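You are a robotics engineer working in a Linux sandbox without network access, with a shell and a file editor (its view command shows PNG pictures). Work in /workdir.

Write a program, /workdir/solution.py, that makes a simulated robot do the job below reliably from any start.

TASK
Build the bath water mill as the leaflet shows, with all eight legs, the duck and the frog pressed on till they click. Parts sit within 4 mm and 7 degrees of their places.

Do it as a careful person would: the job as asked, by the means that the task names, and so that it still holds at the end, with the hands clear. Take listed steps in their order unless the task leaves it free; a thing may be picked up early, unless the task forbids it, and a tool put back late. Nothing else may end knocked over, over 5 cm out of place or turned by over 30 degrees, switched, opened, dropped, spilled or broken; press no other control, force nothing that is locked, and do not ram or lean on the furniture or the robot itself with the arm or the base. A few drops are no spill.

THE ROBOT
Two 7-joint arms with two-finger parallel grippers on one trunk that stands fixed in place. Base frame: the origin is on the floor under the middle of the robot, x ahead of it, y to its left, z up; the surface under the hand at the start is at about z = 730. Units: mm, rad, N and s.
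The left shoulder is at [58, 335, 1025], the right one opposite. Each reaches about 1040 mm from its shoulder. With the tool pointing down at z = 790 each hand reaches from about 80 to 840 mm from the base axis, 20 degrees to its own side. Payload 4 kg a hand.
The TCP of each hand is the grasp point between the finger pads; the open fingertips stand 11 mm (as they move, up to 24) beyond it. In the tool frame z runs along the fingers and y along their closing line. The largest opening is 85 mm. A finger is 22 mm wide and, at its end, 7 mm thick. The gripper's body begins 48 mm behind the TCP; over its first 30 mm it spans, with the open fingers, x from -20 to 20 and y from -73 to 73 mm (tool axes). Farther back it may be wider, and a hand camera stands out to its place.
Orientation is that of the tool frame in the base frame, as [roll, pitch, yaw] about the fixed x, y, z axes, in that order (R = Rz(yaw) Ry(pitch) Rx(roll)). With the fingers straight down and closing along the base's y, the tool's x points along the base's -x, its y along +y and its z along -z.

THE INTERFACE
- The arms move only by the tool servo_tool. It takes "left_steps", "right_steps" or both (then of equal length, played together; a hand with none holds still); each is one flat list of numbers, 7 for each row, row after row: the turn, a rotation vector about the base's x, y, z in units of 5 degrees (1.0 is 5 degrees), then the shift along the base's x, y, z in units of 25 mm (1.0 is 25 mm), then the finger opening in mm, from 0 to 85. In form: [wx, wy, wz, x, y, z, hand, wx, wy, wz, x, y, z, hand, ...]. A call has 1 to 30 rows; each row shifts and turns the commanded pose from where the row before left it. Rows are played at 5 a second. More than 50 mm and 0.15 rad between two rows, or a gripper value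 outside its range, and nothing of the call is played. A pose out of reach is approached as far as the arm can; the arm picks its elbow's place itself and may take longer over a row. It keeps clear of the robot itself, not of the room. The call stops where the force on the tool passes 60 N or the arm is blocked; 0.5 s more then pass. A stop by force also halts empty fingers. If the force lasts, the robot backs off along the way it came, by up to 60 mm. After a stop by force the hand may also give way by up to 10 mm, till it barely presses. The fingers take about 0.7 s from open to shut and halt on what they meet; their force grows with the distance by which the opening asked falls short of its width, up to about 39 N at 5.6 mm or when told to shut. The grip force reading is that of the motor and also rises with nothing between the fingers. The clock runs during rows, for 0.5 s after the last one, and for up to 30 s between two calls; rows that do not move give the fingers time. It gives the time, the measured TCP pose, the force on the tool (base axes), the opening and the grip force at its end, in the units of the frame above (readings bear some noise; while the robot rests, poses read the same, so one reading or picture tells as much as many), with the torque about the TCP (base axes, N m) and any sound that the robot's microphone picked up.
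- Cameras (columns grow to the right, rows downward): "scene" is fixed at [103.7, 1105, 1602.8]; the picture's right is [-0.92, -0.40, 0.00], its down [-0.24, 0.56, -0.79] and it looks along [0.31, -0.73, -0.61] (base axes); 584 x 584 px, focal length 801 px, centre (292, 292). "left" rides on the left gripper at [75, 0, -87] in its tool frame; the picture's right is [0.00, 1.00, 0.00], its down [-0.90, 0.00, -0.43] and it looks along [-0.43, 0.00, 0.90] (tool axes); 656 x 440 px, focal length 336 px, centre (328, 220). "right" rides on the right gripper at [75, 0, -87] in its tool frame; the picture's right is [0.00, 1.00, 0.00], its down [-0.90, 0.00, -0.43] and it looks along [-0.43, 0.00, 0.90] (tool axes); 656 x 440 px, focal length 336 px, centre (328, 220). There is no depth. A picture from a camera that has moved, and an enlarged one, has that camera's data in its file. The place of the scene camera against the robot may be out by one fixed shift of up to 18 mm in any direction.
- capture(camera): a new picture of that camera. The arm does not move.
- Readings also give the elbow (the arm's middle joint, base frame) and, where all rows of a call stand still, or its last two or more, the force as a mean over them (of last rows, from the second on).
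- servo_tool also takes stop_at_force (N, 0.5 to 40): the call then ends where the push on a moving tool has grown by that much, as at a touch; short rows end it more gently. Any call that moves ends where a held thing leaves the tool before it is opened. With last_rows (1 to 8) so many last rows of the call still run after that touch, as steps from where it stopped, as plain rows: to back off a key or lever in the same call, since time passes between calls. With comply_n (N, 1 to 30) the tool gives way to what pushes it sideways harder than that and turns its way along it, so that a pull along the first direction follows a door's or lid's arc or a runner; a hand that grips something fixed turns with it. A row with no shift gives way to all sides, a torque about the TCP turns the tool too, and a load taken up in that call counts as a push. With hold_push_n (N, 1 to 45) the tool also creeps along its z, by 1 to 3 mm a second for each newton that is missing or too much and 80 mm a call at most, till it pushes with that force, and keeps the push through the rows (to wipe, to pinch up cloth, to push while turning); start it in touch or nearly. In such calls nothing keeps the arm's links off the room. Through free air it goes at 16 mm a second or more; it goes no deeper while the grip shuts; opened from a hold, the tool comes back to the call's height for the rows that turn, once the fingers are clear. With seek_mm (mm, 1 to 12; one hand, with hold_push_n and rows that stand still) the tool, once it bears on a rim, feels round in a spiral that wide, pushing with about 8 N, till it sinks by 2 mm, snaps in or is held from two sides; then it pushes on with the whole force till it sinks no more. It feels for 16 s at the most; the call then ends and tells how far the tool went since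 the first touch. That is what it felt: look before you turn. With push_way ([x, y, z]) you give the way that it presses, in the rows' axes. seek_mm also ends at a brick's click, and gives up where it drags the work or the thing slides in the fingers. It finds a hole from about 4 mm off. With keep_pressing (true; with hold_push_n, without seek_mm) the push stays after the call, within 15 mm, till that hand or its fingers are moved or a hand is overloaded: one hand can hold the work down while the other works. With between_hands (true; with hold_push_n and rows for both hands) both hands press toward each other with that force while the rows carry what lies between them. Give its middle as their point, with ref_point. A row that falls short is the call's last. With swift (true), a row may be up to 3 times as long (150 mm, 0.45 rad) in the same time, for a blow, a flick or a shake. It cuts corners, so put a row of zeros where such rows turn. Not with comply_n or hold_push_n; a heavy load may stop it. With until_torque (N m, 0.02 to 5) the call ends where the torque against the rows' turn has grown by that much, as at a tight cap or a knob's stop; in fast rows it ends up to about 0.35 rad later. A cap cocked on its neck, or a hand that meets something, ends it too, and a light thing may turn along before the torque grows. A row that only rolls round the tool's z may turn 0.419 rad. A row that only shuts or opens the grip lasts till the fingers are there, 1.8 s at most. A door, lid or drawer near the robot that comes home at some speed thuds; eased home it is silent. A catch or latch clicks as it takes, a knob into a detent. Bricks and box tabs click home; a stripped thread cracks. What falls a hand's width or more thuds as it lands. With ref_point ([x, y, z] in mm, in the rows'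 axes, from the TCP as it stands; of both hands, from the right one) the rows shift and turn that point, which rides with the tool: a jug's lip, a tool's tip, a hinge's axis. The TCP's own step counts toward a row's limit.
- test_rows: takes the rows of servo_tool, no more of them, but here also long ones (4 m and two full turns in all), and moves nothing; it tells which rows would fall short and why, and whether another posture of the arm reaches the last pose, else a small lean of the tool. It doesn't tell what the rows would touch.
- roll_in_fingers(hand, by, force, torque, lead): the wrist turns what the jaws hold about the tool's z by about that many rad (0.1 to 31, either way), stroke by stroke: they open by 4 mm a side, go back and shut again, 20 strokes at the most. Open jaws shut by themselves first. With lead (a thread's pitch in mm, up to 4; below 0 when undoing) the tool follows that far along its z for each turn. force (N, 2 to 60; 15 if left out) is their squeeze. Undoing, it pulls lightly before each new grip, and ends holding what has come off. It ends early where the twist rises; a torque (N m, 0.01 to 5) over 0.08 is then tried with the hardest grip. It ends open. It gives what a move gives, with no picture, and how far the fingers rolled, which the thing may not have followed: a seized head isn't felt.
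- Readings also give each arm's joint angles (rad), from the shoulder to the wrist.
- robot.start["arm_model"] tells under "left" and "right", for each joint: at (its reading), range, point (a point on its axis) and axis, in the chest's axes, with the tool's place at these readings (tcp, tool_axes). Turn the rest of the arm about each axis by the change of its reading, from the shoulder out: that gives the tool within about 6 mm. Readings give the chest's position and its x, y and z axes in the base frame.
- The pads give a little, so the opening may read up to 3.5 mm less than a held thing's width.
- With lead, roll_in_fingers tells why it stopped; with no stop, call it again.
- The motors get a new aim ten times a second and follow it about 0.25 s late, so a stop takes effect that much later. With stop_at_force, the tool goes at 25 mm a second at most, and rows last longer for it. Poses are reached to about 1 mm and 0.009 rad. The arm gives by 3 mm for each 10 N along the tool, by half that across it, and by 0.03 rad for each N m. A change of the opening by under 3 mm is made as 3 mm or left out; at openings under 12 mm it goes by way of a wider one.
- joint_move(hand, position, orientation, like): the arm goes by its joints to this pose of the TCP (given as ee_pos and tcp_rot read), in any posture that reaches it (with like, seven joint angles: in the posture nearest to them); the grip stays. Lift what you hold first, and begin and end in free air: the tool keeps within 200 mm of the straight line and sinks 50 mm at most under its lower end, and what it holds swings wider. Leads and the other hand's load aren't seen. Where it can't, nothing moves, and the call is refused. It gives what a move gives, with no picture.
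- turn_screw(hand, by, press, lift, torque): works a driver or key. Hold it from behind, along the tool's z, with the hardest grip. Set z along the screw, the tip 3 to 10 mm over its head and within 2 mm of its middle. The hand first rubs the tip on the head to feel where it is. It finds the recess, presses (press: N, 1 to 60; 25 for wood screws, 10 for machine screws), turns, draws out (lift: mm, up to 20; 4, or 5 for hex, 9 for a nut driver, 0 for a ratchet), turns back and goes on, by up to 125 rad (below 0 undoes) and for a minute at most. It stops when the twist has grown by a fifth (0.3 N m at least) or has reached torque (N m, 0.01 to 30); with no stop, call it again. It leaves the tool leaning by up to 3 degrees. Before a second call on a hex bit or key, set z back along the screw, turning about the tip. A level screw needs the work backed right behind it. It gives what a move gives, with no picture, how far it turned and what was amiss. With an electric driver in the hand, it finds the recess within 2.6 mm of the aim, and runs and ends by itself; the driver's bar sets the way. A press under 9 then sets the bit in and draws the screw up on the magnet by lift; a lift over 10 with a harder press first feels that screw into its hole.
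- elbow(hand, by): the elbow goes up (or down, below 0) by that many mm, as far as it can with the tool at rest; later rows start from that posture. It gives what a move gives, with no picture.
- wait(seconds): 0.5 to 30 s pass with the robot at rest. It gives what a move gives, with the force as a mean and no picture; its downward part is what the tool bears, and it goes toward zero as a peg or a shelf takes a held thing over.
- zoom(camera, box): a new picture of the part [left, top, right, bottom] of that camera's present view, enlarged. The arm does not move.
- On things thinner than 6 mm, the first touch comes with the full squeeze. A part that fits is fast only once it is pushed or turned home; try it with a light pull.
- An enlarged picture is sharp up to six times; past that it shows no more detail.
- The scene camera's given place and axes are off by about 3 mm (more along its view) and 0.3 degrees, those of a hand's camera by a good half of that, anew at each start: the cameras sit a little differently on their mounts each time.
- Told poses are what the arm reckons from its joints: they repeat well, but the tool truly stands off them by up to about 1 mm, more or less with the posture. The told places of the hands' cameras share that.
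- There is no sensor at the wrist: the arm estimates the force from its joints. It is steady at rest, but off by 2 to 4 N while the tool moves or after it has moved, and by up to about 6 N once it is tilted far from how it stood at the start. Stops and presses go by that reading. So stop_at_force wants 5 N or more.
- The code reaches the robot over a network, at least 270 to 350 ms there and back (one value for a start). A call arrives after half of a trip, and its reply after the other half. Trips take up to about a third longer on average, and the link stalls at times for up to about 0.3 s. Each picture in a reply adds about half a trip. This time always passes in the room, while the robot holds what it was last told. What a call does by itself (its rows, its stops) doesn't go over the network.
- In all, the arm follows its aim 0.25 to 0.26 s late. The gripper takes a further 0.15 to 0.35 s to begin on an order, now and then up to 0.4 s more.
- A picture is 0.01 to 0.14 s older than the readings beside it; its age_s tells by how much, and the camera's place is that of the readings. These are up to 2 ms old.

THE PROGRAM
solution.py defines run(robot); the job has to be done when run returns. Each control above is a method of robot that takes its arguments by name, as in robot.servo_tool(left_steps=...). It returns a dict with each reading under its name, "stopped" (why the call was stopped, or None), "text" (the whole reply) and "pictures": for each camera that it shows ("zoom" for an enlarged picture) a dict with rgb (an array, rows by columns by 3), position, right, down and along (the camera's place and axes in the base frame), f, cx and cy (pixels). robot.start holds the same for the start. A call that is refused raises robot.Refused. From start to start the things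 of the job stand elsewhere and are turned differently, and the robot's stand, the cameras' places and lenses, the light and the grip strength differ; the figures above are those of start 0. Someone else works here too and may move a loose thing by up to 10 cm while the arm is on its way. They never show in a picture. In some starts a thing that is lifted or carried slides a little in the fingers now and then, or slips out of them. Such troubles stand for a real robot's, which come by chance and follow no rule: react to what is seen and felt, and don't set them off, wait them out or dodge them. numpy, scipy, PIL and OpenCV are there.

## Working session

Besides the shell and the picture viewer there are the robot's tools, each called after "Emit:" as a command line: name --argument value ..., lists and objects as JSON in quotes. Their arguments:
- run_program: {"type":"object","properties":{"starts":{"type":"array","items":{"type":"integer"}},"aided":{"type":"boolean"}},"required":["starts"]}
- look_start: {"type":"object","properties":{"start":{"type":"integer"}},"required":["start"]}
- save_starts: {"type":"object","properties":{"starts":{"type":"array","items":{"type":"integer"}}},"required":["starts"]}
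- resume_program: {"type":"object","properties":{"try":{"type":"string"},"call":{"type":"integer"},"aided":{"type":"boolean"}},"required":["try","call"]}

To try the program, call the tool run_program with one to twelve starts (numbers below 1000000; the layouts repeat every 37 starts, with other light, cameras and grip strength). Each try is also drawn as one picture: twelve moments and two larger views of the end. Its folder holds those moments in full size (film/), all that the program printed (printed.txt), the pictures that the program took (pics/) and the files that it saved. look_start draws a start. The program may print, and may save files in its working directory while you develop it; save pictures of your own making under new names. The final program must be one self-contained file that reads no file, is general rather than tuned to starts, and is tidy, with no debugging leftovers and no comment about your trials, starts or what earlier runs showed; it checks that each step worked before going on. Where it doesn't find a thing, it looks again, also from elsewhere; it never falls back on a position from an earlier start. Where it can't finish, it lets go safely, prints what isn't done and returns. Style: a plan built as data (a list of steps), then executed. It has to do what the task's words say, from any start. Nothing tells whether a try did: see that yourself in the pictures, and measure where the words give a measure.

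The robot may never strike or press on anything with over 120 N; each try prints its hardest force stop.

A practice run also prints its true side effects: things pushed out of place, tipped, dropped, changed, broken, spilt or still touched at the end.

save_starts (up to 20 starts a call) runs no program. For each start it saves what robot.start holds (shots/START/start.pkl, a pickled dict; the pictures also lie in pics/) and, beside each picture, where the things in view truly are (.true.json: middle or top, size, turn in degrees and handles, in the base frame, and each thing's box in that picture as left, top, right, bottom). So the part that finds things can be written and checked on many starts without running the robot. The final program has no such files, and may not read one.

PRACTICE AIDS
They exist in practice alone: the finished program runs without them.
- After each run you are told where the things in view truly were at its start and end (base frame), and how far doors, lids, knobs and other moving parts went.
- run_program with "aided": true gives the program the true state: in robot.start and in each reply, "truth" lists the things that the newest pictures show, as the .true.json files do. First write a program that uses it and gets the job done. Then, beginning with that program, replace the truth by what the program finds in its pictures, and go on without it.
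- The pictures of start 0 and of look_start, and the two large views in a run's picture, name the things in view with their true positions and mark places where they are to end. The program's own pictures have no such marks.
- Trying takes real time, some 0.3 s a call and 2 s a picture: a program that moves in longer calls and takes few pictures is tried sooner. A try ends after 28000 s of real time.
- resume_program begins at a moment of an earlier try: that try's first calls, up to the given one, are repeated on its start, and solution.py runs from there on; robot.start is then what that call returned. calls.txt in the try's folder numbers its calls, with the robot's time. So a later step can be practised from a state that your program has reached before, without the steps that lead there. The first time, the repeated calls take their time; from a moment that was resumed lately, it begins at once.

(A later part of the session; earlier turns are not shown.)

```bash
cd /workdir && cat src/40_chain.py src/46_hand.py && cat dev/rec.py && cat dev/footer.py
```

```text
# ---------------------------------------------------------------- arm kinematics

SWIVELS = np.radians(np.arange(-105, 106, 15))


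def zyz(rot):
    """Euler angles about z, y, z with the middle one positive."""
    return np.stack([np.arctan2(rot[..., 1, 2], rot[..., 0, 2]), np.arccos(np.clip(rot[..., 2, 2], -1, 1)),
                     np.arctan2(rot[..., 2, 1], -rot[..., 2, 0])], -1)


def line(start, end):
    """The postures on the way from one to another."""
    return np.linspace(start, end, int(np.abs(end - start).max() / 0.05) + 2)


class Chain:
    """One arm as a ball-jointed shoulder, an elbow and a ball-jointed wrist."""

    def __init__(self, model, chest):
        self.at, self.limits = np.array(model['at']), np.array(model['range'])
        self.points, self.axes = apply(chest, model['point']), unit(model['axis']) @ chest[:3, :3].T
        self.tool = chest @ pose(model['tcp'], np.array(model['tool_axes']).T)
        links = self.links(np.zeros(7))
        self.signs = np.array([np.sign((links[i, :3, :3] @ self.axes[i])[2 - i % 2]) for i in range(7)])
        self.tool_at_zero = (links[6] @ self.tool)[:3, :3]
        self.shoulder = self.points[1]
        self.upper = np.linalg.norm(self.points[3] - self.points[1])
        self.fore = np.linalg.norm(self.points[5] - self.points[3])
        self.hand = np.linalg.norm(self.tool[:3, 3] - self.points[5])

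    def links(self, q):
        """How each link has moved from the start, for joint angles q."""
        out, total = [], np.eye(4)
        for i in range(7):
            rot = exp_rot(np.multiply.outer(q[..., i] - self.at[i], self.axes[i]))
            total = total @ pose(self.points[i] - rot @ self.points[i], rot)
            out.append(total)
        return np.stack(out, -3)

    def forward(self, q):
        """Tool pose, elbow and wrist for joint angles q."""
        links = self.links(q)
        return (links[..., 6, :, :] @ self.tool, point(links[..., 3, :, :], self.points[3]),
                point(links[..., 5, :, :], self.points[5]))

    def postures(self, tools):
        """For n tool poses, a posture for each swivel: joint angles, room to limits and stretched joints, elbows."""
        wrist = tools[:, :3, 3] - self.hand * tools[:, :3, 2] - self.shoulder
        span = np.linalg.norm(wrist, axis=1)[:, None, None]
        ahead = unit(wrist)[:, None]
        up = unit(EZ - ahead * ahead[..., 2:])
        out = up * np.cos(SWIVELS)[:, None] + np.cross(ahead, up) * np.sin(SWIVELS)[:, None]
        lean = np.clip((self.upper ** 2 + span ** 2 - self.fore ** 2) / (2 * self.upper * span), -1, 1)
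        upper = ahead * lean + out * np.sqrt(1 - lean ** 2)
        fore, hinge = unit(wrist[:, None] - self.upper * upper), np.cross(out, ahead)
        frames = [np.stack([np.cross(hinge, z), hinge, z], -1) for z in (upper, fore)]
        rest = np.swapaxes(frames[1], -1, -2) @ (tools[:, None, :3, :3] @ self.tool_at_zero.T)
        q = np.concatenate([zyz(frames[0]), np.radians(angle(upper, fore))[..., None], zyz(rest)], -1)
        q = (q * self.signs + np.pi) % (2 * np.pi) - np.pi
        room = np.minimum(q - self.limits[:, 0], self.limits[:, 1] - q)
        room[..., 1::2] = np.minimum(room[..., 1::2], np.abs(q[..., 1::2]) - (0.05, 0.25, 0.25))
        return q, room.min(-1), self.shoulder + self.upper * upper

    def bones(self, tools, elbows):
        """Points along the arm, from the middle of the upper arm to the TCP."""
        tcp = tools[..., :3, 3]
        joints = np.stack([(self.shoulder + elbows) / 2, elbows, tcp - self.hand * tools[..., :3, 2], tcp], -2)
        return np.stack([np.interp(np.arange(10) / 3, range(4), row) for row in np.eye(4)], 1) @ joints


# ---------------------------------------------------------------- one hand

DOWN = np.diag([-1.0, 1, -1])
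ARMS_APART, HEADROOM, HIGH, WIDE = 170, 80, 995, 85


class Mishap(Exception):
    """Something went otherwise than planned."""


class Lost(Mishap):
    """Things are not where they were."""


class Refusal(Mishap):
    """The robot would not make a move."""


class Hand:
    def __init__(self, robot, side, readings):
        self.robot, self.side, self.readings = robot, side, readings
        self.sign = 1 if side == 'left' else -1
        chest = pose(readings['chest position'], np.array(readings['chest axes']).T)
        self.chain = Chain(readings['arm_model'][side], chest)
        first = readings['pictures'][side]
        self.mount, self.gain, self.lens = camera_mount(first), wood_gain([first]), first
        self.other = None
        self.opening = WIDE  # as it was asked for
        self.held, self.grip = None, None  # the part in the fingers, and its pose in the tool frame
        self.first_grip, self.first_width = None, None  # that pose and the opening before any sliding
        self.source = None  # where the held part lay
        self.post, self.post_bones = None, None  # where the hand waits, and where its arm is then
        self.bias = None  # how far its camera is out at the post, against that of the other hand
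        self.shunned = []  # tool poses that are better not tried again

    def read(self, name):
        return np.array(self.readings[f'{self.side}_{name}'])

    @property
    def tool(self):
        return pose(self.read('ee_pos'), Rotation.from_euler('xyz', self.read('tcp_rot')).as_matrix())

    @property
    def width(self):
        return round(float(self.read('grip_width')))

    @property
    def posture(self):
        return self.read('joint angles')

    @property
    def bones(self):
        return self.chain.bones(self.tool, self.read('elbow'))

    @property
    def body(self):
        """The hand's skin, with what it holds."""
        own = hand_skin(5 * round(self.width / 5))
        if self.held is None:
            return own
        load = apply(self.grip, self.held.shape.skin)
        return Skin(np.r_[own.points, load], np.r_[own.coarseness, np.full(len(load), 3)])

    def ease(self, tools, headroom=HEADROOM):
        """How awkward each tool pose is (inf: out of reach), and the best swivel for it."""
        q, room, elbows = self.chain.postures(tools)
        higher, more_room, _ = self.chain.postures(shifted(tools, headroom * EZ))
        room = np.minimum(room, more_room) * (np.abs(higher - q).max(-1) < 1.2) * (elbows[..., 2] > TABLE + 230)
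        cost = np.where(room > 0.08, 0.12 / np.clip(room, 0.08, 0.6) - 0.2, np.inf)
        cost += 0.3 * (SWIVELS + 0.6 * self.sign) ** 2
        rows, swivel = np.arange(len(tools)), cost.argmin(1)
        cost, bones = cost[rows, swivel], self.chain.bones(tools, elbows[rows, swivel])
        ahead = bones[:, 6:, 0].min(1)
        cost += np.where(ahead > 145, np.maximum(180 - ahead, 0) / 20, np.inf)
        if self.other.post is not None:
            cost[separation(bones + 50 * EZ, self.other.post_bones) < ARMS_APART + 10] = np.inf
        for tool in self.shunned:
            aside = np.linalg.norm(tools[:, :2, 3] - tool[:2, 3], axis=1)
            cost += 3 * ((aside < 20) & (apart(tools, tool)[1] < 20))
        return cost, swivel

    def call(self, control, **arguments):
        try:
            reply = getattr(self.robot, control)(**arguments)
        except self.robot.Refused as refusal:
            raise Refusal(f'{control} was refused: {refusal}') from None
        self.readings.update(reply)
        if self.held is not None:
            self.held.pose = self.tool @ self.grip
            self.held.clicked |= any('heard' in line and 'snap' in line for line in reply['text'].splitlines())
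            if self.width < 8 and not self.held.clicked:
                lost, self.held = self.held, None
                lost.pose = None
                raise Mishap(f'the {lost.kind.name} slipped out')
        return reply

    def play(self, steps, **options):
        """Plays rows of a turn (rad) and a shift (mm); tells whether all of them ran."""
        rows = np.c_[steps / np.repeat([np.radians(5), 25], 3), np.full(len(steps), self.opening)]
        calls = ({f'{self.side}_steps': rows[i:i + 30].ravel().tolist(), **options} for i in range(0, len(rows), 30))
        return not any(self.call('servo_tool', **arguments)['stopped'] for arguments in calls)

    def glide(self, goal, pace=25, guard=None):
        """Goes straight to a pose, by pace mm a row; tells whether it did so without a touch of guard N."""
        here = self.tool
        step = np.r_[log_rot(goal[:3, :3] @ here[:3, :3].T), goal[:3, 3] - here[:3, 3]]
        count = int(max(np.linalg.norm(step[:3]) / 0.08, np.linalg.norm(step[3:]) / pace)) + 1
        return self.play(np.tile(step / count, (count, 1)), **({'stop_at_force': guard} if guard else {}))

    def go(self, goal, pace=25, guard=None):
        """Glides to a pose that ought to be free."""
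        free = self.glide(goal, pace, guard)
        if free and max(apart(self.tool, goal)) > 2:
            free = self.glide(goal, pace, guard)
        if not free or max(apart(self.tool, goal)) > 5:
            self.shunned.append(goal)
            raise Mishap(f'the {self.side} hand fell short')

    def rise(self, mm, pace=15):
        self.glide(shifted(self.tool, mm * EZ), pace)

    def back_off(self, mm):
        """Rises, unless the hand is high already or the other arm is over it."""
        if self.tool[2, 3] < HIGH and separation(self.bones + mm * EZ, self.other.bones) > ARMS_APART - 20:
            self.rise(mm)

    def swing(self, path):
        """Follows a line of postures by the joints, in shorter pieces if that is refused; tells whether it did."""
        tool = self.chain.forward(path[-1])[0]
        try:
            reply = self.call('joint_move', hand=self.side, position=tool[:3, 3].tolist(), like=path[-1].tolist(),
                              orientation=Rotation.from_matrix(tool[:3, :3]).as_euler('xyz').tolist())
        except Refusal:
            return len(path) > 7 and all(map(self.swing, np.array_split(path, 2)))
        if reply['stopped']:
            raise Mishap(f'the {self.side} arm was stopped: {reply["stopped"]}')
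        return True

    def fingers(self, opening):
        if min(opening, WIDE) != self.opening:
            self.opening = float(min(opening, WIDE))
            self.play(np.zeros((1, 6)))
            self.play(np.zeros((2, 6)))

    def press(self, newtons, **options):
        self.play(np.zeros((9, 6)), hold_push_n=newtons, push_way=[0, 0, -1], **options)

    def ease_off(self, unloaded):
        """Rises till the tool hardly presses, given what the upward force read in free air."""
        for _ in range(3):
            push = self.read('ft_force')[2] - unloaded
            if push > 5:
                self.rise(0.35 * push, 4)

    def picture(self, at=None, radius=None):
        """A new picture, and where the hands are; with at, it is enlarged to show that radius round this point."""
        control, arguments = 'capture', {}
        if at is not None:
            local, size = point(inverse(self.tool @ self.mount), at), np.array(self.lens['rgb'].shape[1::-1])
            scale = self.lens['f'] / max(local[2], 1)
            half = size * max(radius * scale / size[1], 0.11)
            if half[1] < 0.45 * size[1]:
                middle = np.clip(local[:2] * scale + (self.lens['cx'], self.lens['cy']), half, size - half)
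                control, arguments = 'zoom', {'box': np.r_[middle - half, middle + half].tolist()}
        picture = self.call(control, camera=self.side, **arguments)['pictures']['zoom' if arguments else self.side]
        return dict(picture, hands=[([s for s, _ in gripper(hand.width)], hand.tool) for hand in (self, self.other)])

    def view(self, at=None, radius=None):
        return self.view_of(self.picture(at, radius))

    def view_of(self, picture):
        view = View(picture, camera_of(picture) @ inverse(MOUNT) @ self.mount, self.gain)
        view.hands = [s for solids, tool in picture['hands'] for s in silhouettes(solids, tool, view)]
        return view


def separation(bones, others):
    return np.linalg.norm(bones[..., None, :] - others, axis=-1).min((-1, -2))


def viewpoints(target, distances, slopes, headings=np.arange(0, 360, 30), twists=np.arange(0, 360, 45)):
    """Tool poses whose camera looks at the target from these slopes off the vertical; at twist 0 it is underneath."""
    distance, slope, azimuth, twist = grid(distances, slopes, headings, twists).T
    rot = turn(EZ, azimuth) @ turn(EY, slope) @ turn(EZ, twist + 90) @ DOWN
    return pose(target - distance[:, None] * rot[:, :, 2], rot) @ inverse(MOUNT)


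from lib import *
KN={k.name:k for k in CONTENTS}
class Rec:
    def __init__(s,run):
        s.d=sorted(glob.glob(f'/workdir/runs/{run}*'),key=len)[0]; s.r=pickle.load(open(s.d+'/rec.pkl','rb'))
        s.calls=[l.split() for l in open(s.d+'/calls.txt') if l[0].isdigit()]
        pc=[int(c[0]) for c in s.calls if c[3] in('capture','zoom')]
        fs=sorted((f for f in glob.glob(s.d+'/pics/*.png') if not f.split('/')[-1].startswith('000_')),key=lambda f:int(f.split('/')[-1].split('_')[0]))
        ref=[int(l.split()[1][1:-1]) for l in open(s.d+'/log.txt') if 'REFUSED' in l] if int(s.d.split('/')[-1][:3])<19 else []
        for x in ref: pc=[c+(c>=x) for c in pc]
        s.files=dict(zip(pc,fs))
    def views(s,r):
        out=[]
        for i,c,g,hs in r['views']:
            v=View(load(s.files[i]),c,g); v.hands=[x for w,t in hs for x in silhouettes([a for a,_ in gripper(w)],t,v)]; out.append(v)
        return out
    def others(s,r): return [Thing(KN[n],T) for n,T in r['others']]
    def get(s,call,tag=''): return [r for r in s.r if r['call']==call and r['tag'].startswith(tag)]

# ================= DEV ONLY
import contextlib,sys,time,pickle,traceback,os
np.set_printoptions(suppress=True,precision=1,linewidth=200)
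_S={'n':0,'pic':0,'t':0,'truth':[],'rec':[],'call':0}
def _log(*a): print(f"[{_S['t']:.0f} c{_S['call']}]",*a,flush=True)
_call=Hand.call
def _c(self,control,**k):
    _S['call']+=1
    try: r=getattr(self.robot,control)
    except Exception: raise
    class W:
        Refused=self.robot.Refused
    rob=self.robot; box={}
    def f(**kk):
        try: box['r']=r(**kk)
        except rob.Refused as e: _log('REFUSED',self.side,control,str(e)[:80],self.read('joint angles').round(2).tolist(),np.round(kk.get('like',[]),2).tolist(),self.tool[:3,3],np.round(kk.get('position',[]))); _S['call']-=1; raise
        return box['r']
    w=W(); setattr(w,control,f); self.robot=w
    try: return _call(self,control,**k)
    finally:
        self.robot=rob; r=box.get('r')
        if r:
            _S['t']=r.get('time',_S['t'])
            if r.get('truth'):
                _S['truth']=r['truth']
                for t in r['truth']:
                    for nm in('frog','duck','base'):
                        if nm in t['name']: _S[nm]=(_S['call'],t)
            for p in r['pictures'].values(): _S['pic']+=1; p['idx']=_S['call']
            extra=[l for l in r['text'].split('\n') if not l.startswith(('left_','right_','chest','time'))]
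            if control not in('capture','zoom') and (r['stopped'] or 'seek_mm' in k or any('heard' in l or 'reach' in l or 'short' in l for l in extra)):
                _log('   !',self.side,control,str(r['stopped'])[:70],' / '.join(l for l in extra if not l.startswith(('stopped','left joints','right joints')))[:120],self.tool[:3,3],self.read('ft_force'))
Hand.call=_c
_vo=Hand.view_of
def _v(self,p):
    v=_vo(self,p); v.idx=p.get('idx'); v.gain=self.gain; v.hs=[(round(float(2*abs(s[0].corners[:,1]).min())),t) for s,t in p['hands']]; return v
Hand.view_of=_v
_fit=fit
def _true(shape,where):
    c=point(where,shape.middle); T=[t for t in _S['truth'] if np.linalg.norm(t['centre']-c)<25]
    if not T: return ''
    t=min(T,key=lambda t:np.linalg.norm(t['centre']-c)); return f"true[{t['name'][-8:]}] d={c-t['centre']} tilt={t.get('tilt')} yaw={t.get('yaw')}"
def _save(tag,shape,start,f,views,others):
    ims=[]
    for v,d in zip(views,list(f.drifts)+[np.zeros(3)]*3):
        im=np.clip(v.rgb,0,255).astype('u1').copy()
        for u in v.pixels(outline(shape,shifted(f.pose,d),v,v.covers(others))[0]): cv2.circle(im,(int(u[0]*16),int(u[1]*16)),14,(255,0,255),-1,cv2.LINE_AA,4)
        ims.append(im)
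    if ims: cv2.imwrite(f"f{_S['call']:04d}_{tag}{len(_S['rec'])%10}.jpg",np.hstack(ims)[...,::-1],[1,85])
    _S['rec'].append(dict(call=_S['call'],tag=tag,kind=next((k.name for k in CONTENTS if k.shape is shape),None),start=start,pose=f.pose,views=[(v.idx,v.camera,v.gain,v.hs) for v in views],others=[(t.kind.name,t.pose) for t in others],table=_S.get('table')))
def fit(shape,start,views,others=(),*a,**k):
    f=_fit(shape,start,views,others,*a,**k); who=sys._getframe(1).f_code.co_name
    if who=='watch' and len(views)==1: return f
    _S['sh']=f.share
    if who in('measure','measureSLID','watch','check','confirm'):
        _log(f'   {who} {f.share:.2f}/{f.count} mv={point(f.pose,shape.middle)-point(start,shape.middle)} rot={np.degrees(log_rot(f.pose[:3,:3]@start[:3,:3].T))}',np.array(f.drifts).ravel() if who=='watch' else _true(shape,f.pose))
        _save(who,shape,start,f,views,others)
    return f
_fih=fit_in_hand
def fit_in_hand(thing,tool,grip,views,others,rg):
    f,slid=_fih(thing,tool,grip,views,others,rg); who='measure'+'SLID'*bool(slid); start=tool@grip; shape=thing.shape
    _log(f'   {who} {f.share:.2f}/{f.count} mv={point(f.pose,shape.middle)-point(start,shape.middle)} rot={np.degrees(log_rot(f.pose[:3,:3]@start[:3,:3].T))}',_true(shape,f.pose))
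    _save(who,shape,start,f,views,others); return f,slid
_refine=refine
def refine(kind,where,views,others,*a,**k):
    f=_refine(kind,where,views,others,*a,**k); who=sys._getframe(1).f_code.co_name
    if who=='inspect' or (who=='confirm' and f.share>_S['sh']+.1):
        _log(f'   {who}-refine {kind.name} {f.share:.2f}/{f.count} mv={point(f.pose,kind.shape.middle)-point(where,kind.shape.middle)} turn={apart(where@kind.twins,f.pose)[1].min():.0f} z={f.pose[:3,2].round(2).tolist()}',_true(kind.shape,f.pose))
        _save(who+kind.name[:3],kind.shape,where,f._replace(drifts=[]),views,others)
    return f
def _wrap(cls,name,say):
    f=getattr(cls,name)
    def g(self,*a,**k):
        r=f(self,*a,**k); m=say(self,r,*a,**k)
        if m: _log(m)
        return r
    setattr(cls,name,g)
_pu=Job.pick_up
def _p(s,m):
    _log(f"MOVE {s.to_do()[0].kind.name}: {m.hand.side} {m.thing.kind.name} at {m.thing.middle} z{m.thing.pose[2,2]:.1f} cost {m.cost:.1f} w{m.width} gap {m.gap} tilt {angle((m.thing.pose@m.grasp)[:3,2],-EZ):.0f} lean {angle(m.grasp[:3,2],-EZ):.0f} rest {None if m.rest is None else (m.rest[:3,3].round().tolist(),float(round(m.rest[2,2],1)))}")
    _S['table']=s.table.corners; return _pu(s,m)
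Job.pick_up=_p
_wrap(Hand,'fingers',lambda s,r,o:o==0 and f"   shut {s.read('grip_width')} F {s.read('ft_force')}")
_wrap(Hand,'press',lambda s,r,n,**k:f"   press {n} {k} clicked={s.held.clicked} at {s.tool[:3,3]} F {s.read('ft_force')}")
def _chk(s,r,h,t,st):
    p=[x for x in _S['rec'] if x['call']==_S['call'] and x['tag']=='check'][0]['pose']
    return f"{'DONE' if t.step else 'DOUBT'} {t.kind.name} local {(inverse(s.base.pose)@p)[:3,3]} err {np.array(apart(nearest_twin(t.kind,s.seat(st),p),p))} todo {len(s.to_do())} cpu {time.process_time():.0f} real {time.time()-_S['t0']:.0f}"
_wrap(Job,'check',_chk)
_wrap(Job,'tidy_mill',lambda s,m,st: (st not in s.to_do()) and f'BOOKED {st.kind.name}')
_pf=Job.push_free
def _q(s,k):
    _log('MOVE push',k.thing.kind.name); _pf(s,k); _log('   pushed',k.thing.middle)
Job.push_free=_q
_wrap(Bench,'routes',lambda s,r,h,rl,g: len(r)!=1 and f'   via {len(r)}')
_wrap(Bench,'unwind',lambda s,r,h,rl: f'   UNWIND {h.side} {h.posture.round(2).tolist()} {h.tool[:3,3]}')
_wrap(Bench,'take_stock',lambda s,r,v:'STOCK '+' '.join(f"{t.kind.name[:3]}:{'NONE' if t.pose is None else t.middle.round().astype(int).tolist()}" for t in s.things))
_lg=Job.let_go
def _l(self,hand):
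    _log('   let go at',hand.tool[:3,3],'F',hand.read('ft_force'),'part',hand.held and (inverse(self.base.pose)@hand.held.pose)[:3,3]); return _lg(self,hand)
Job.let_go=_l
_wd=Job.withdraw
def _w(s):
    if not s.to_do() and _S['truth']:
        t=next(t for t in s.things if t.kind is FROG); h=s.hands[int(t.middle[1]<0)]; views=[]
        with contextlib.suppress(Mishap):
            tools=viewpoints(t.middle,(170,210,260),(15,35,55)); sights=(tools@MOUNT)[:,:3,3]-t.middle
            rays=t.middle+unit(sights)[:,None]*np.arange(25,200,6)[:,None]
            cost=20*(s.relief(t).height(rays)>rays[...,2]).any(1)+np.linalg.norm(sights,axis=1)/40
            for k in range(3):
                j=s.face(h,tools,cost); views.append(h.view(t.middle,35)); cost=cost+np.interp(angle(sights,sights[j]),(0,34,35),(12,3,0))
            f=_fit(t.shape,t.pose,views,s.known(t),(3,3,30,3,3,3)); _save('frog',t.shape,t.pose,f,views,s.known(t))
            tb=_S['base'][1]['yaw']; hd=lambda T:np.degrees(np.arctan2(T[1,0],T[0,0]))
            _log('TRUTH',f"frog {f.share:.2f} yaw {(hd(f.pose)+90-tb+180)%360-180:.1f} base {(hd(s.base.pose)-tb+180)%360-180:.1f}")
    _wd(s)
Job.withdraw=_w
def _state(s):
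    return dict(things=[(t.pose,t.step and PLAN.index(t.step),t.clicked) for t in s.things],table=s.table.corners,
      hands=[dict(mount=h.mount,gain=h.gain,post=h.post,post_bones=h.post_bones,bias=h.bias,opening=h.opening,lens=dict(f=h.lens['f'],cx=h.lens['cx'],cy=h.lens['cy'],rgb=np.zeros((440,656,0)))) for h in s.hands],
      start={k:v for k,v in s.hands[0].readings.items() if k in('arm_model','chest position','chest axes')})
_adv=Job.advance
def _a(s,st):
    _S.setdefault('states',{})[_S['call']]=_state(s); return _adv(s,st)
Job.advance=_a
if 'RESUME' in globals():
    import base64
    _ST=pickle.loads(base64.b64decode(RESUME)); _S['call']=_ST['call']; _init=Job.__init__; _sv=Job.survey
    def _i(s,robot,plan):
        class R:
            def __getattr__(_,k): return getattr(robot,k)
        r=R(); r.start={**robot.start,**_ST['start'],'pictures':dict(left=None,right=None)}
        g=globals(); keep=g['camera_mount'],g['wood_gain']; g['camera_mount']=g['wood_gain']=lambda p:None
        _init(s,r,plan); g['camera_mount'],g['wood_gain']=keep
        for h,d in zip(s.hands,_ST['hands']): h.__dict__.update(d)
        for t,(T,k,c) in zip(s.things,_ST['things']): t.pose,t.step,t.clicked=T,None if k is None else PLAN[k],c
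        s.table=solid(WOOD,_ST['table'])
    def _s(s):
        if not s.surveys: s.surveys=1
        else: _sv(s)
    Job.__init__=_i; Job.survey=_s
_run=run
def run(robot):
    _S['t0']=time.time()
    with open('log.txt','w') as f, contextlib.redirect_stdout(f):
        try: _run(robot)
        except Exception: traceback.print_exc(file=f)
        _log('END real',round(time.time()-_S['t0']))
    pickle.dump(_S['rec'],open('rec.pkl','wb')); pickle.dump(_S.get('states'),open('states.pkl','wb'))
    L=open('log.txt').read().split('\n')
    print(sum('DONE' in l for l in L),'done;',' '.join(l for l in L if l.startswith(('Step','Stopped','Trace','The mill')))[:300],*[l.split('TRUTH')[1] for l in L if 'TRUTH' in l],L[-2])
```

```bash
cd /workdir && cat src/60_bench.py
```

```text
# ---------------------------------------------------------------- the table as the robot knows it

CONTENTS = [LEAFLET, BASE, LEG_BOARD, WHEEL_BOARD, DECK, ORANGE_WHEEL, PINK_WHEEL, BEAM, BEAM, HOPPER, HOPPER, DUCK,
            *[RED_LEG] * 4, *[GREEN_LEG] * 4, FROG]
HOVERS = np.array([25, 50, 80, 110, 140, 180, 230])


class Bench:
    """Keeps track of all things, looks at them, and moves the hands through free air."""

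    def __init__(self, robot):
        readings = dict(robot.start)
        self.hands = [Hand(robot, side, readings) for side in ('left', 'right')]
        self.hands[0].other, self.hands[1].other = self.hands[1], self.hands[0]
        self.things = [Thing(kind) for kind in CONTENTS]
        self.base, self.table, self.surveys = self.things[CONTENTS.index(BASE)], None, 0

    def known(self, *without):
        return [t for t in self.things if t.pose is not None and t not in without]

    def loose(self):
        return [t for t in self.known() if t.kind in HANDLING and t.step is None]

    def built(self):
        return [self.base] + [t for t in self.things if t.step is not None]

    def relief(self, *without):
        return Relief(self.known(*without, *(hand.held for hand in self.hands)))

    def put_mill(self, where):
        change = where @ inverse(self.base.pose)
        for thing in self.built():
            thing.pose = change @ thing.pose
        self.base.pose = where

    # -- moving

    def hovers(self, hand, relief, tool, like):
        """Free ways out from a tool pose, up or up and back: (length, pose, the posture there nearest to like)."""
        found = [(0, tool, like)]
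        for way, extra in ((EZ, 0), (unit(EZ - 1.5 * tool[:3, 2] * (1, 1, 0)), 20)):
            tools = shifted(tool, np.outer(HOVERS, way))
            postures, room, _ = hand.chain.postures(tools)
            nearest = (np.abs(postures - like).sum(-1) + 99 * (room < 0.05)).argmin(1)
            track = shifted(tool, np.outer(np.arange(0, HOVERS[-1] + 1, 5), way))
            free = np.minimum.accumulate(relief.clearance(track, hand.body))
            found += [(mm + extra, tools[i], postures[i, k]) for i, (mm, k) in enumerate(zip(HOVERS, nearest))
                      if room[i, k] > 0.05 and np.abs(postures[i, k] - like).max() < 1.2
                      and (not extra or (way[2] < 0.98 and free[mm // 5] >= free[0]))]
        return found

    def is_free(self, hand, relief, path, spare=15):
        """Whether a line of postures keeps off the other arm, the trunk and all things, with some mm to spare."""
        tools, elbows, _ = hand.chain.forward(path)
        bones, body = hand.chain.bones(tools, elbows), hand.body
        body = Skin(body.points, np.maximum(body.coarseness, (spare + 7) / 4))
        least = min(ARMS_APART - 35 + spare, separation(hand.bones, hand.other.bones) - 5)
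        return (separation(bones, hand.other.bones).min() > least and bones[:, 6:, 0].min() > 115 + spare
                and relief.clearance(shifted(tools, -spare * EZ), body).min() > 4)

    def route(self, hand, relief, tool, posture, goal):
        """The lowest way up, across by the joints and down to a pose: (pose to rise to, posture to go to), or None."""
        postures, room, _ = hand.chain.postures(goal[None])
        swivel = hand.ease(goal[None], 0)[1][0]
        ends = self.hovers(hand, relief, goal, postures[0, swivel]) if room[0, swivel] > 0.05 else []
        pairs = itertools.product(self.hovers(hand, relief, tool, posture), ends)
        for (_, above, start), (_, _, end) in sorted(pairs, key=lambda pair: pair[0][0] + pair[1][0]):
            if self.is_free(hand, relief, line(start, end)):
                return above, end
        return None

    def routes(self, hand, relief, goal):
        """One route to a pose, or else two by way of a place high up, or none."""
        direct = self.route(hand, relief, hand.tool, hand.posture, goal)
        if direct:
            return [direct]
        places = grid((480, 380), (0, -130, 130), [1060]) + goal[1, 3] * EY
        for via in [*pose(places, goal[:3, :3]), pose((430, 280 * hand.sign, 1080), DOWN)]:
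            first = self.route(hand, relief, hand.tool, hand.posture, via)
            second = first and self.route(hand, relief, hand.chain.forward(first[1])[0], first[1], goal)
            if second:
                return [first, second]
        return []

    def cross(self, hand, relief, above, end):
        """Follows a route; tells whether it could."""
        if apart(hand.tool, above)[0] > 5:
            hand.glide(above)
        path = line(hand.posture, end)
        pieces = np.array_split(path[1:], int(np.abs(end - hand.posture)[:6].max() / 0.9) + 1)
        return self.is_free(hand, relief, path, 5) and all(map(hand.swing, pieces))

    def unwind(self, hand, relief):
        """Rises a little, and brings the arm into a roomy posture for the same tool pose."""
        hand.back_off(30)
        (postures,), (room,), _ = hand.chain.postures(hand.tool[None])
        for k in np.argsort(0.05 * np.abs(postures - hand.posture).sum(1) - np.minimum(room, 0.3)):
            path = line(hand.posture, postures[k])
            if room[k] > 0 and self.is_free(hand, relief, path, 5) and hand.swing(path[-1:]):
                return

    def travel(self, hand, goal, guard=None):
        """Takes a hand to a pose, from above."""
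        relief = self.relief()
        for _ in range(4):
            routes = self.routes(hand, relief, goal)
            if routes and all(self.cross(hand, relief, *route) for route in routes):
                return hand.go(goal, guard=guard)
            self.unwind(hand, relief)
        hand.shunned.append(goal)
        raise Mishap(f'no free way for the {hand.side} hand')

    def choose_posts(self):
        """Each hand's post is off to its side, from where its camera sees the mill."""
        for hand in self.hands:
            headings = hand.sign * np.arange(85, 126, 10)
            tools = viewpoints(self.base.middle + 70 * EZ, (480, 560, 640), (52, 60), headings, twists=(0,))
            outward = hand.sign * tools[:, 1, 3]
            hand.other.post, kept = None, hand.other.post
            cost, swivel = hand.ease(tools, 0)
            hand.other.post = kept
            low = self.relief().clearance(shifted(tools, -60 * EZ), hand_skin(WIDE)) < 4
            k = np.argmin(cost + np.abs(outward - 430) / 60 + 9 * low)
            hand.post, hand.bias = tools[k], None
            hand.post_bones = hand.chain.bones(tools[k], hand.chain.postures(tools[k:k + 1])[2][0, swivel[k]])

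    def park(self, hand):
        if max(apart(hand.tool, hand.post)) > 8:
            self.travel(hand, hand.post)
        if hand.held is None:
            hand.fingers(WIDE)

    # -- looking

    def overview(self):
        """Pictures from a lattice of places high over the table, a little elsewhere each time."""
        free = [hand for hand in self.hands if hand.held is None]
        dx, dy = [(0, 0), (-50, 70), (40, -60)][self.surveys % 3]
        columns = (450, 150) if len(free) == 2 else (400, 140, -80)
        places = [(x, y) for k, x in enumerate((310, 460, 610)) for y in (columns if k % 2 == 0 else columns[::-1])]
        views = []
        for hand in self.hands:
            if self.surveys:
                self.park(hand)
            else:
                hand.go(pose((450, 450 * hand.sign, HIGH + 20), DOWN), 45)
        for hand in free:
            pictures = []
            for x, y in places:
                goal = pose((x + dx, (y + dy) * hand.sign, HIGH), DOWN)
                if self.surveys and not pictures:
                    self.travel(hand, goal)
                hand.glide(goal, 45)
                pictures.append(hand.picture())
            if self.surveys:
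                self.park(hand)
            else:
                hand.gain = wood_gain(pictures)
                hand.glide(pose((450, 450 * hand.sign, HIGH + 20), DOWN), 45)
            views += map(hand.view_of, pictures)
        self.surveys += 1
        return views

    def take_stock(self, views):
        """Finds again what was known, and searches for the rest."""
        votes = Votes(views, 92 + max([t.middle[2] - TABLE for t in self.built()[1:]], default=0))
        self.table = self.table or votes.table()
        votes.keep_over(self.table)
        held = [hand.held for hand in self.hands]
        for thing in self.things:
            if thing.step is None and thing not in held:
                self.locate(thing, views, votes)
            if thing.pose is not None:
                votes.strike_out(thing)
        for thing in self.loose():
            if thing not in held:
                thing.pose = refine(thing.kind, thing.pose, views, self.known(thing), COARSE[2:]).pose

    def locate(self, thing, views, votes):
        """Looks for a thing where it was last seen, and else all over the table."""
        kind, found = thing.kind, None
        others = self.known(thing) if thing is not self.base else self.known(*self.built())
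        if thing.pose is not None:
            found = refine(kind, thing.pose, views, self.known(thing))
            if found.count < 30 or (kind not in HANDLING and thing is not self.base):
                return
        if found is None or found.share < 0.7 * kind.sure:
            again = search(kind, votes, views, others)
            if found is None or found.share < kind.sure / 2 or (again and again.share > found.share):
                found = again
        if thing is not self.base:
            thing.pose = found and found.pose
        elif found and len(self.built()) > 1:
            self.put_mill(nearest_twin(BASE, found.pose, thing.pose))
        elif found:
            thing.pose = front_forward(found.pose, views)

    def survey(self):
        """Looks over the whole table, again from elsewhere while something is missing."""
        for _ in range(3):
            self.take_stock(self.overview())
            if self.base.pose is None:
                self.surveys = 0
                continue
            self.choose_posts()
            if all(t.pose is not None for t in self.things if t.kind in HANDLING):
                return

    def inspect(self, thing, hand=None):
        """Looks closely at a loose thing and its neighbours from two sides."""
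        middle, views = thing.middle, []
        hand = hand or self.hands[int(middle[1] < 0)]
        tools = viewpoints(middle, thing.shape.reach + np.array([190, 280]), (26, 38))
        sights = (tools @ MOUNT)[:, :3, 3] - middle
        rays = middle + unit(sights)[:, None] * np.arange(20, 200, 6)[:, None]
        cost = 4 * (self.relief(thing).height(rays) > rays[..., 2]).any(1) + np.linalg.norm(sights, axis=1) / 40
        for _ in range(2):
            k = self.face(hand, tools, cost)
            views.append(hand.view(middle, thing.shape.reach + 35))
            cost += np.interp(angle(sights, sights[k]), (0, 44, 45), (12, 3, 0))
        near = sorted((t for t in self.loose() if np.linalg.norm(t.middle - middle) < thing.shape.reach + 35),
                      key=lambda t: t is thing)
        for each in near:
            found = refine(each.kind, each.pose, views, self.known(each))
            if found.share > 0.6 * each.kind.sure and found.count > 40:
                each.pose = found.pose
            elif each is thing:
                thing.pose = None
                raise Mishap(f'the {thing.kind.name} is not where it was')

    def watch(self, hand):
        """The mill as this hand's camera and that of the other, at its post, see it; both views are brought into
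        line. While the hand is empty it has the better view, and sets the other camera's bias."""
        mill, observer = self.built(), hand.other
        middle = self.base.middle + (max(t.middle[2] for t in mill) - TABLE + 25) / 2 * EZ
        views = [hand.view(), observer.view(middle, 145)]
        views[1].shift(0 if observer.bias is None else observer.bias)
        rigid = [t for t in mill if t.step is None or t.step.clicks]
        shape, others = joined([(t.shape, inverse(self.base.pose) @ t.pose) for t in rigid]), self.known(*rigid)
        start = shifted(self.base.pose, (TABLE - self.base.pose[2, 3]) * EZ)
        found = fit(shape, start, views[1:], others, FLAT)
        if hand.held is None:
            slack, depth = (0.5, 3 if observer.bias is None else 1), 0.012
        else:
            slack, depth = (0.7, 0.4), 0.004
        found = fit(shape, found.pose, views, others, FLAT, COARSE[1:], slack=slack, depth=depth)
        if found.share < 0.45:
            raise Lost('the mill is not where it was')
        aside = found.drifts[0] * (1, 1, 0)  # the mill's height is known better than any view tells it
        views[1].shift(aside - found.drifts[1])
        for view, doubt in zip(views, found.doubts):
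            view.doubt = doubt + 0.15 ** 2 * np.eye(3)
        if hand.held is None:
            observer.bias = (0 if observer.bias is None else observer.bias) + aside - found.drifts[1]
        self.put_mill(shifted(found.pose, aside))
        return views

    def face(self, hand, tools, extra=0):
        """Goes to the handiest of some viewpoints; tells which."""
        cost, swivel = hand.ease(tools, 0)
        cost += np.where(self.relief().clearance(shifted(tools, -25 * EZ), hand_skin(WIDE)) > 4, extra, np.inf)
        postures = hand.chain.postures(tools)[0][np.arange(len(tools)), swivel]
        k = np.argmin(cost + 0.6 * np.abs(postures - hand.posture).max(1))
        self.park(hand.other)
        self.travel(hand, tools[k])
        return k

    def look_at_mill(self, hand):
        self.face(hand, viewpoints(self.base.middle + 30 * EZ, (290, 350), (15, 30)))
        return self.watch(hand)
```

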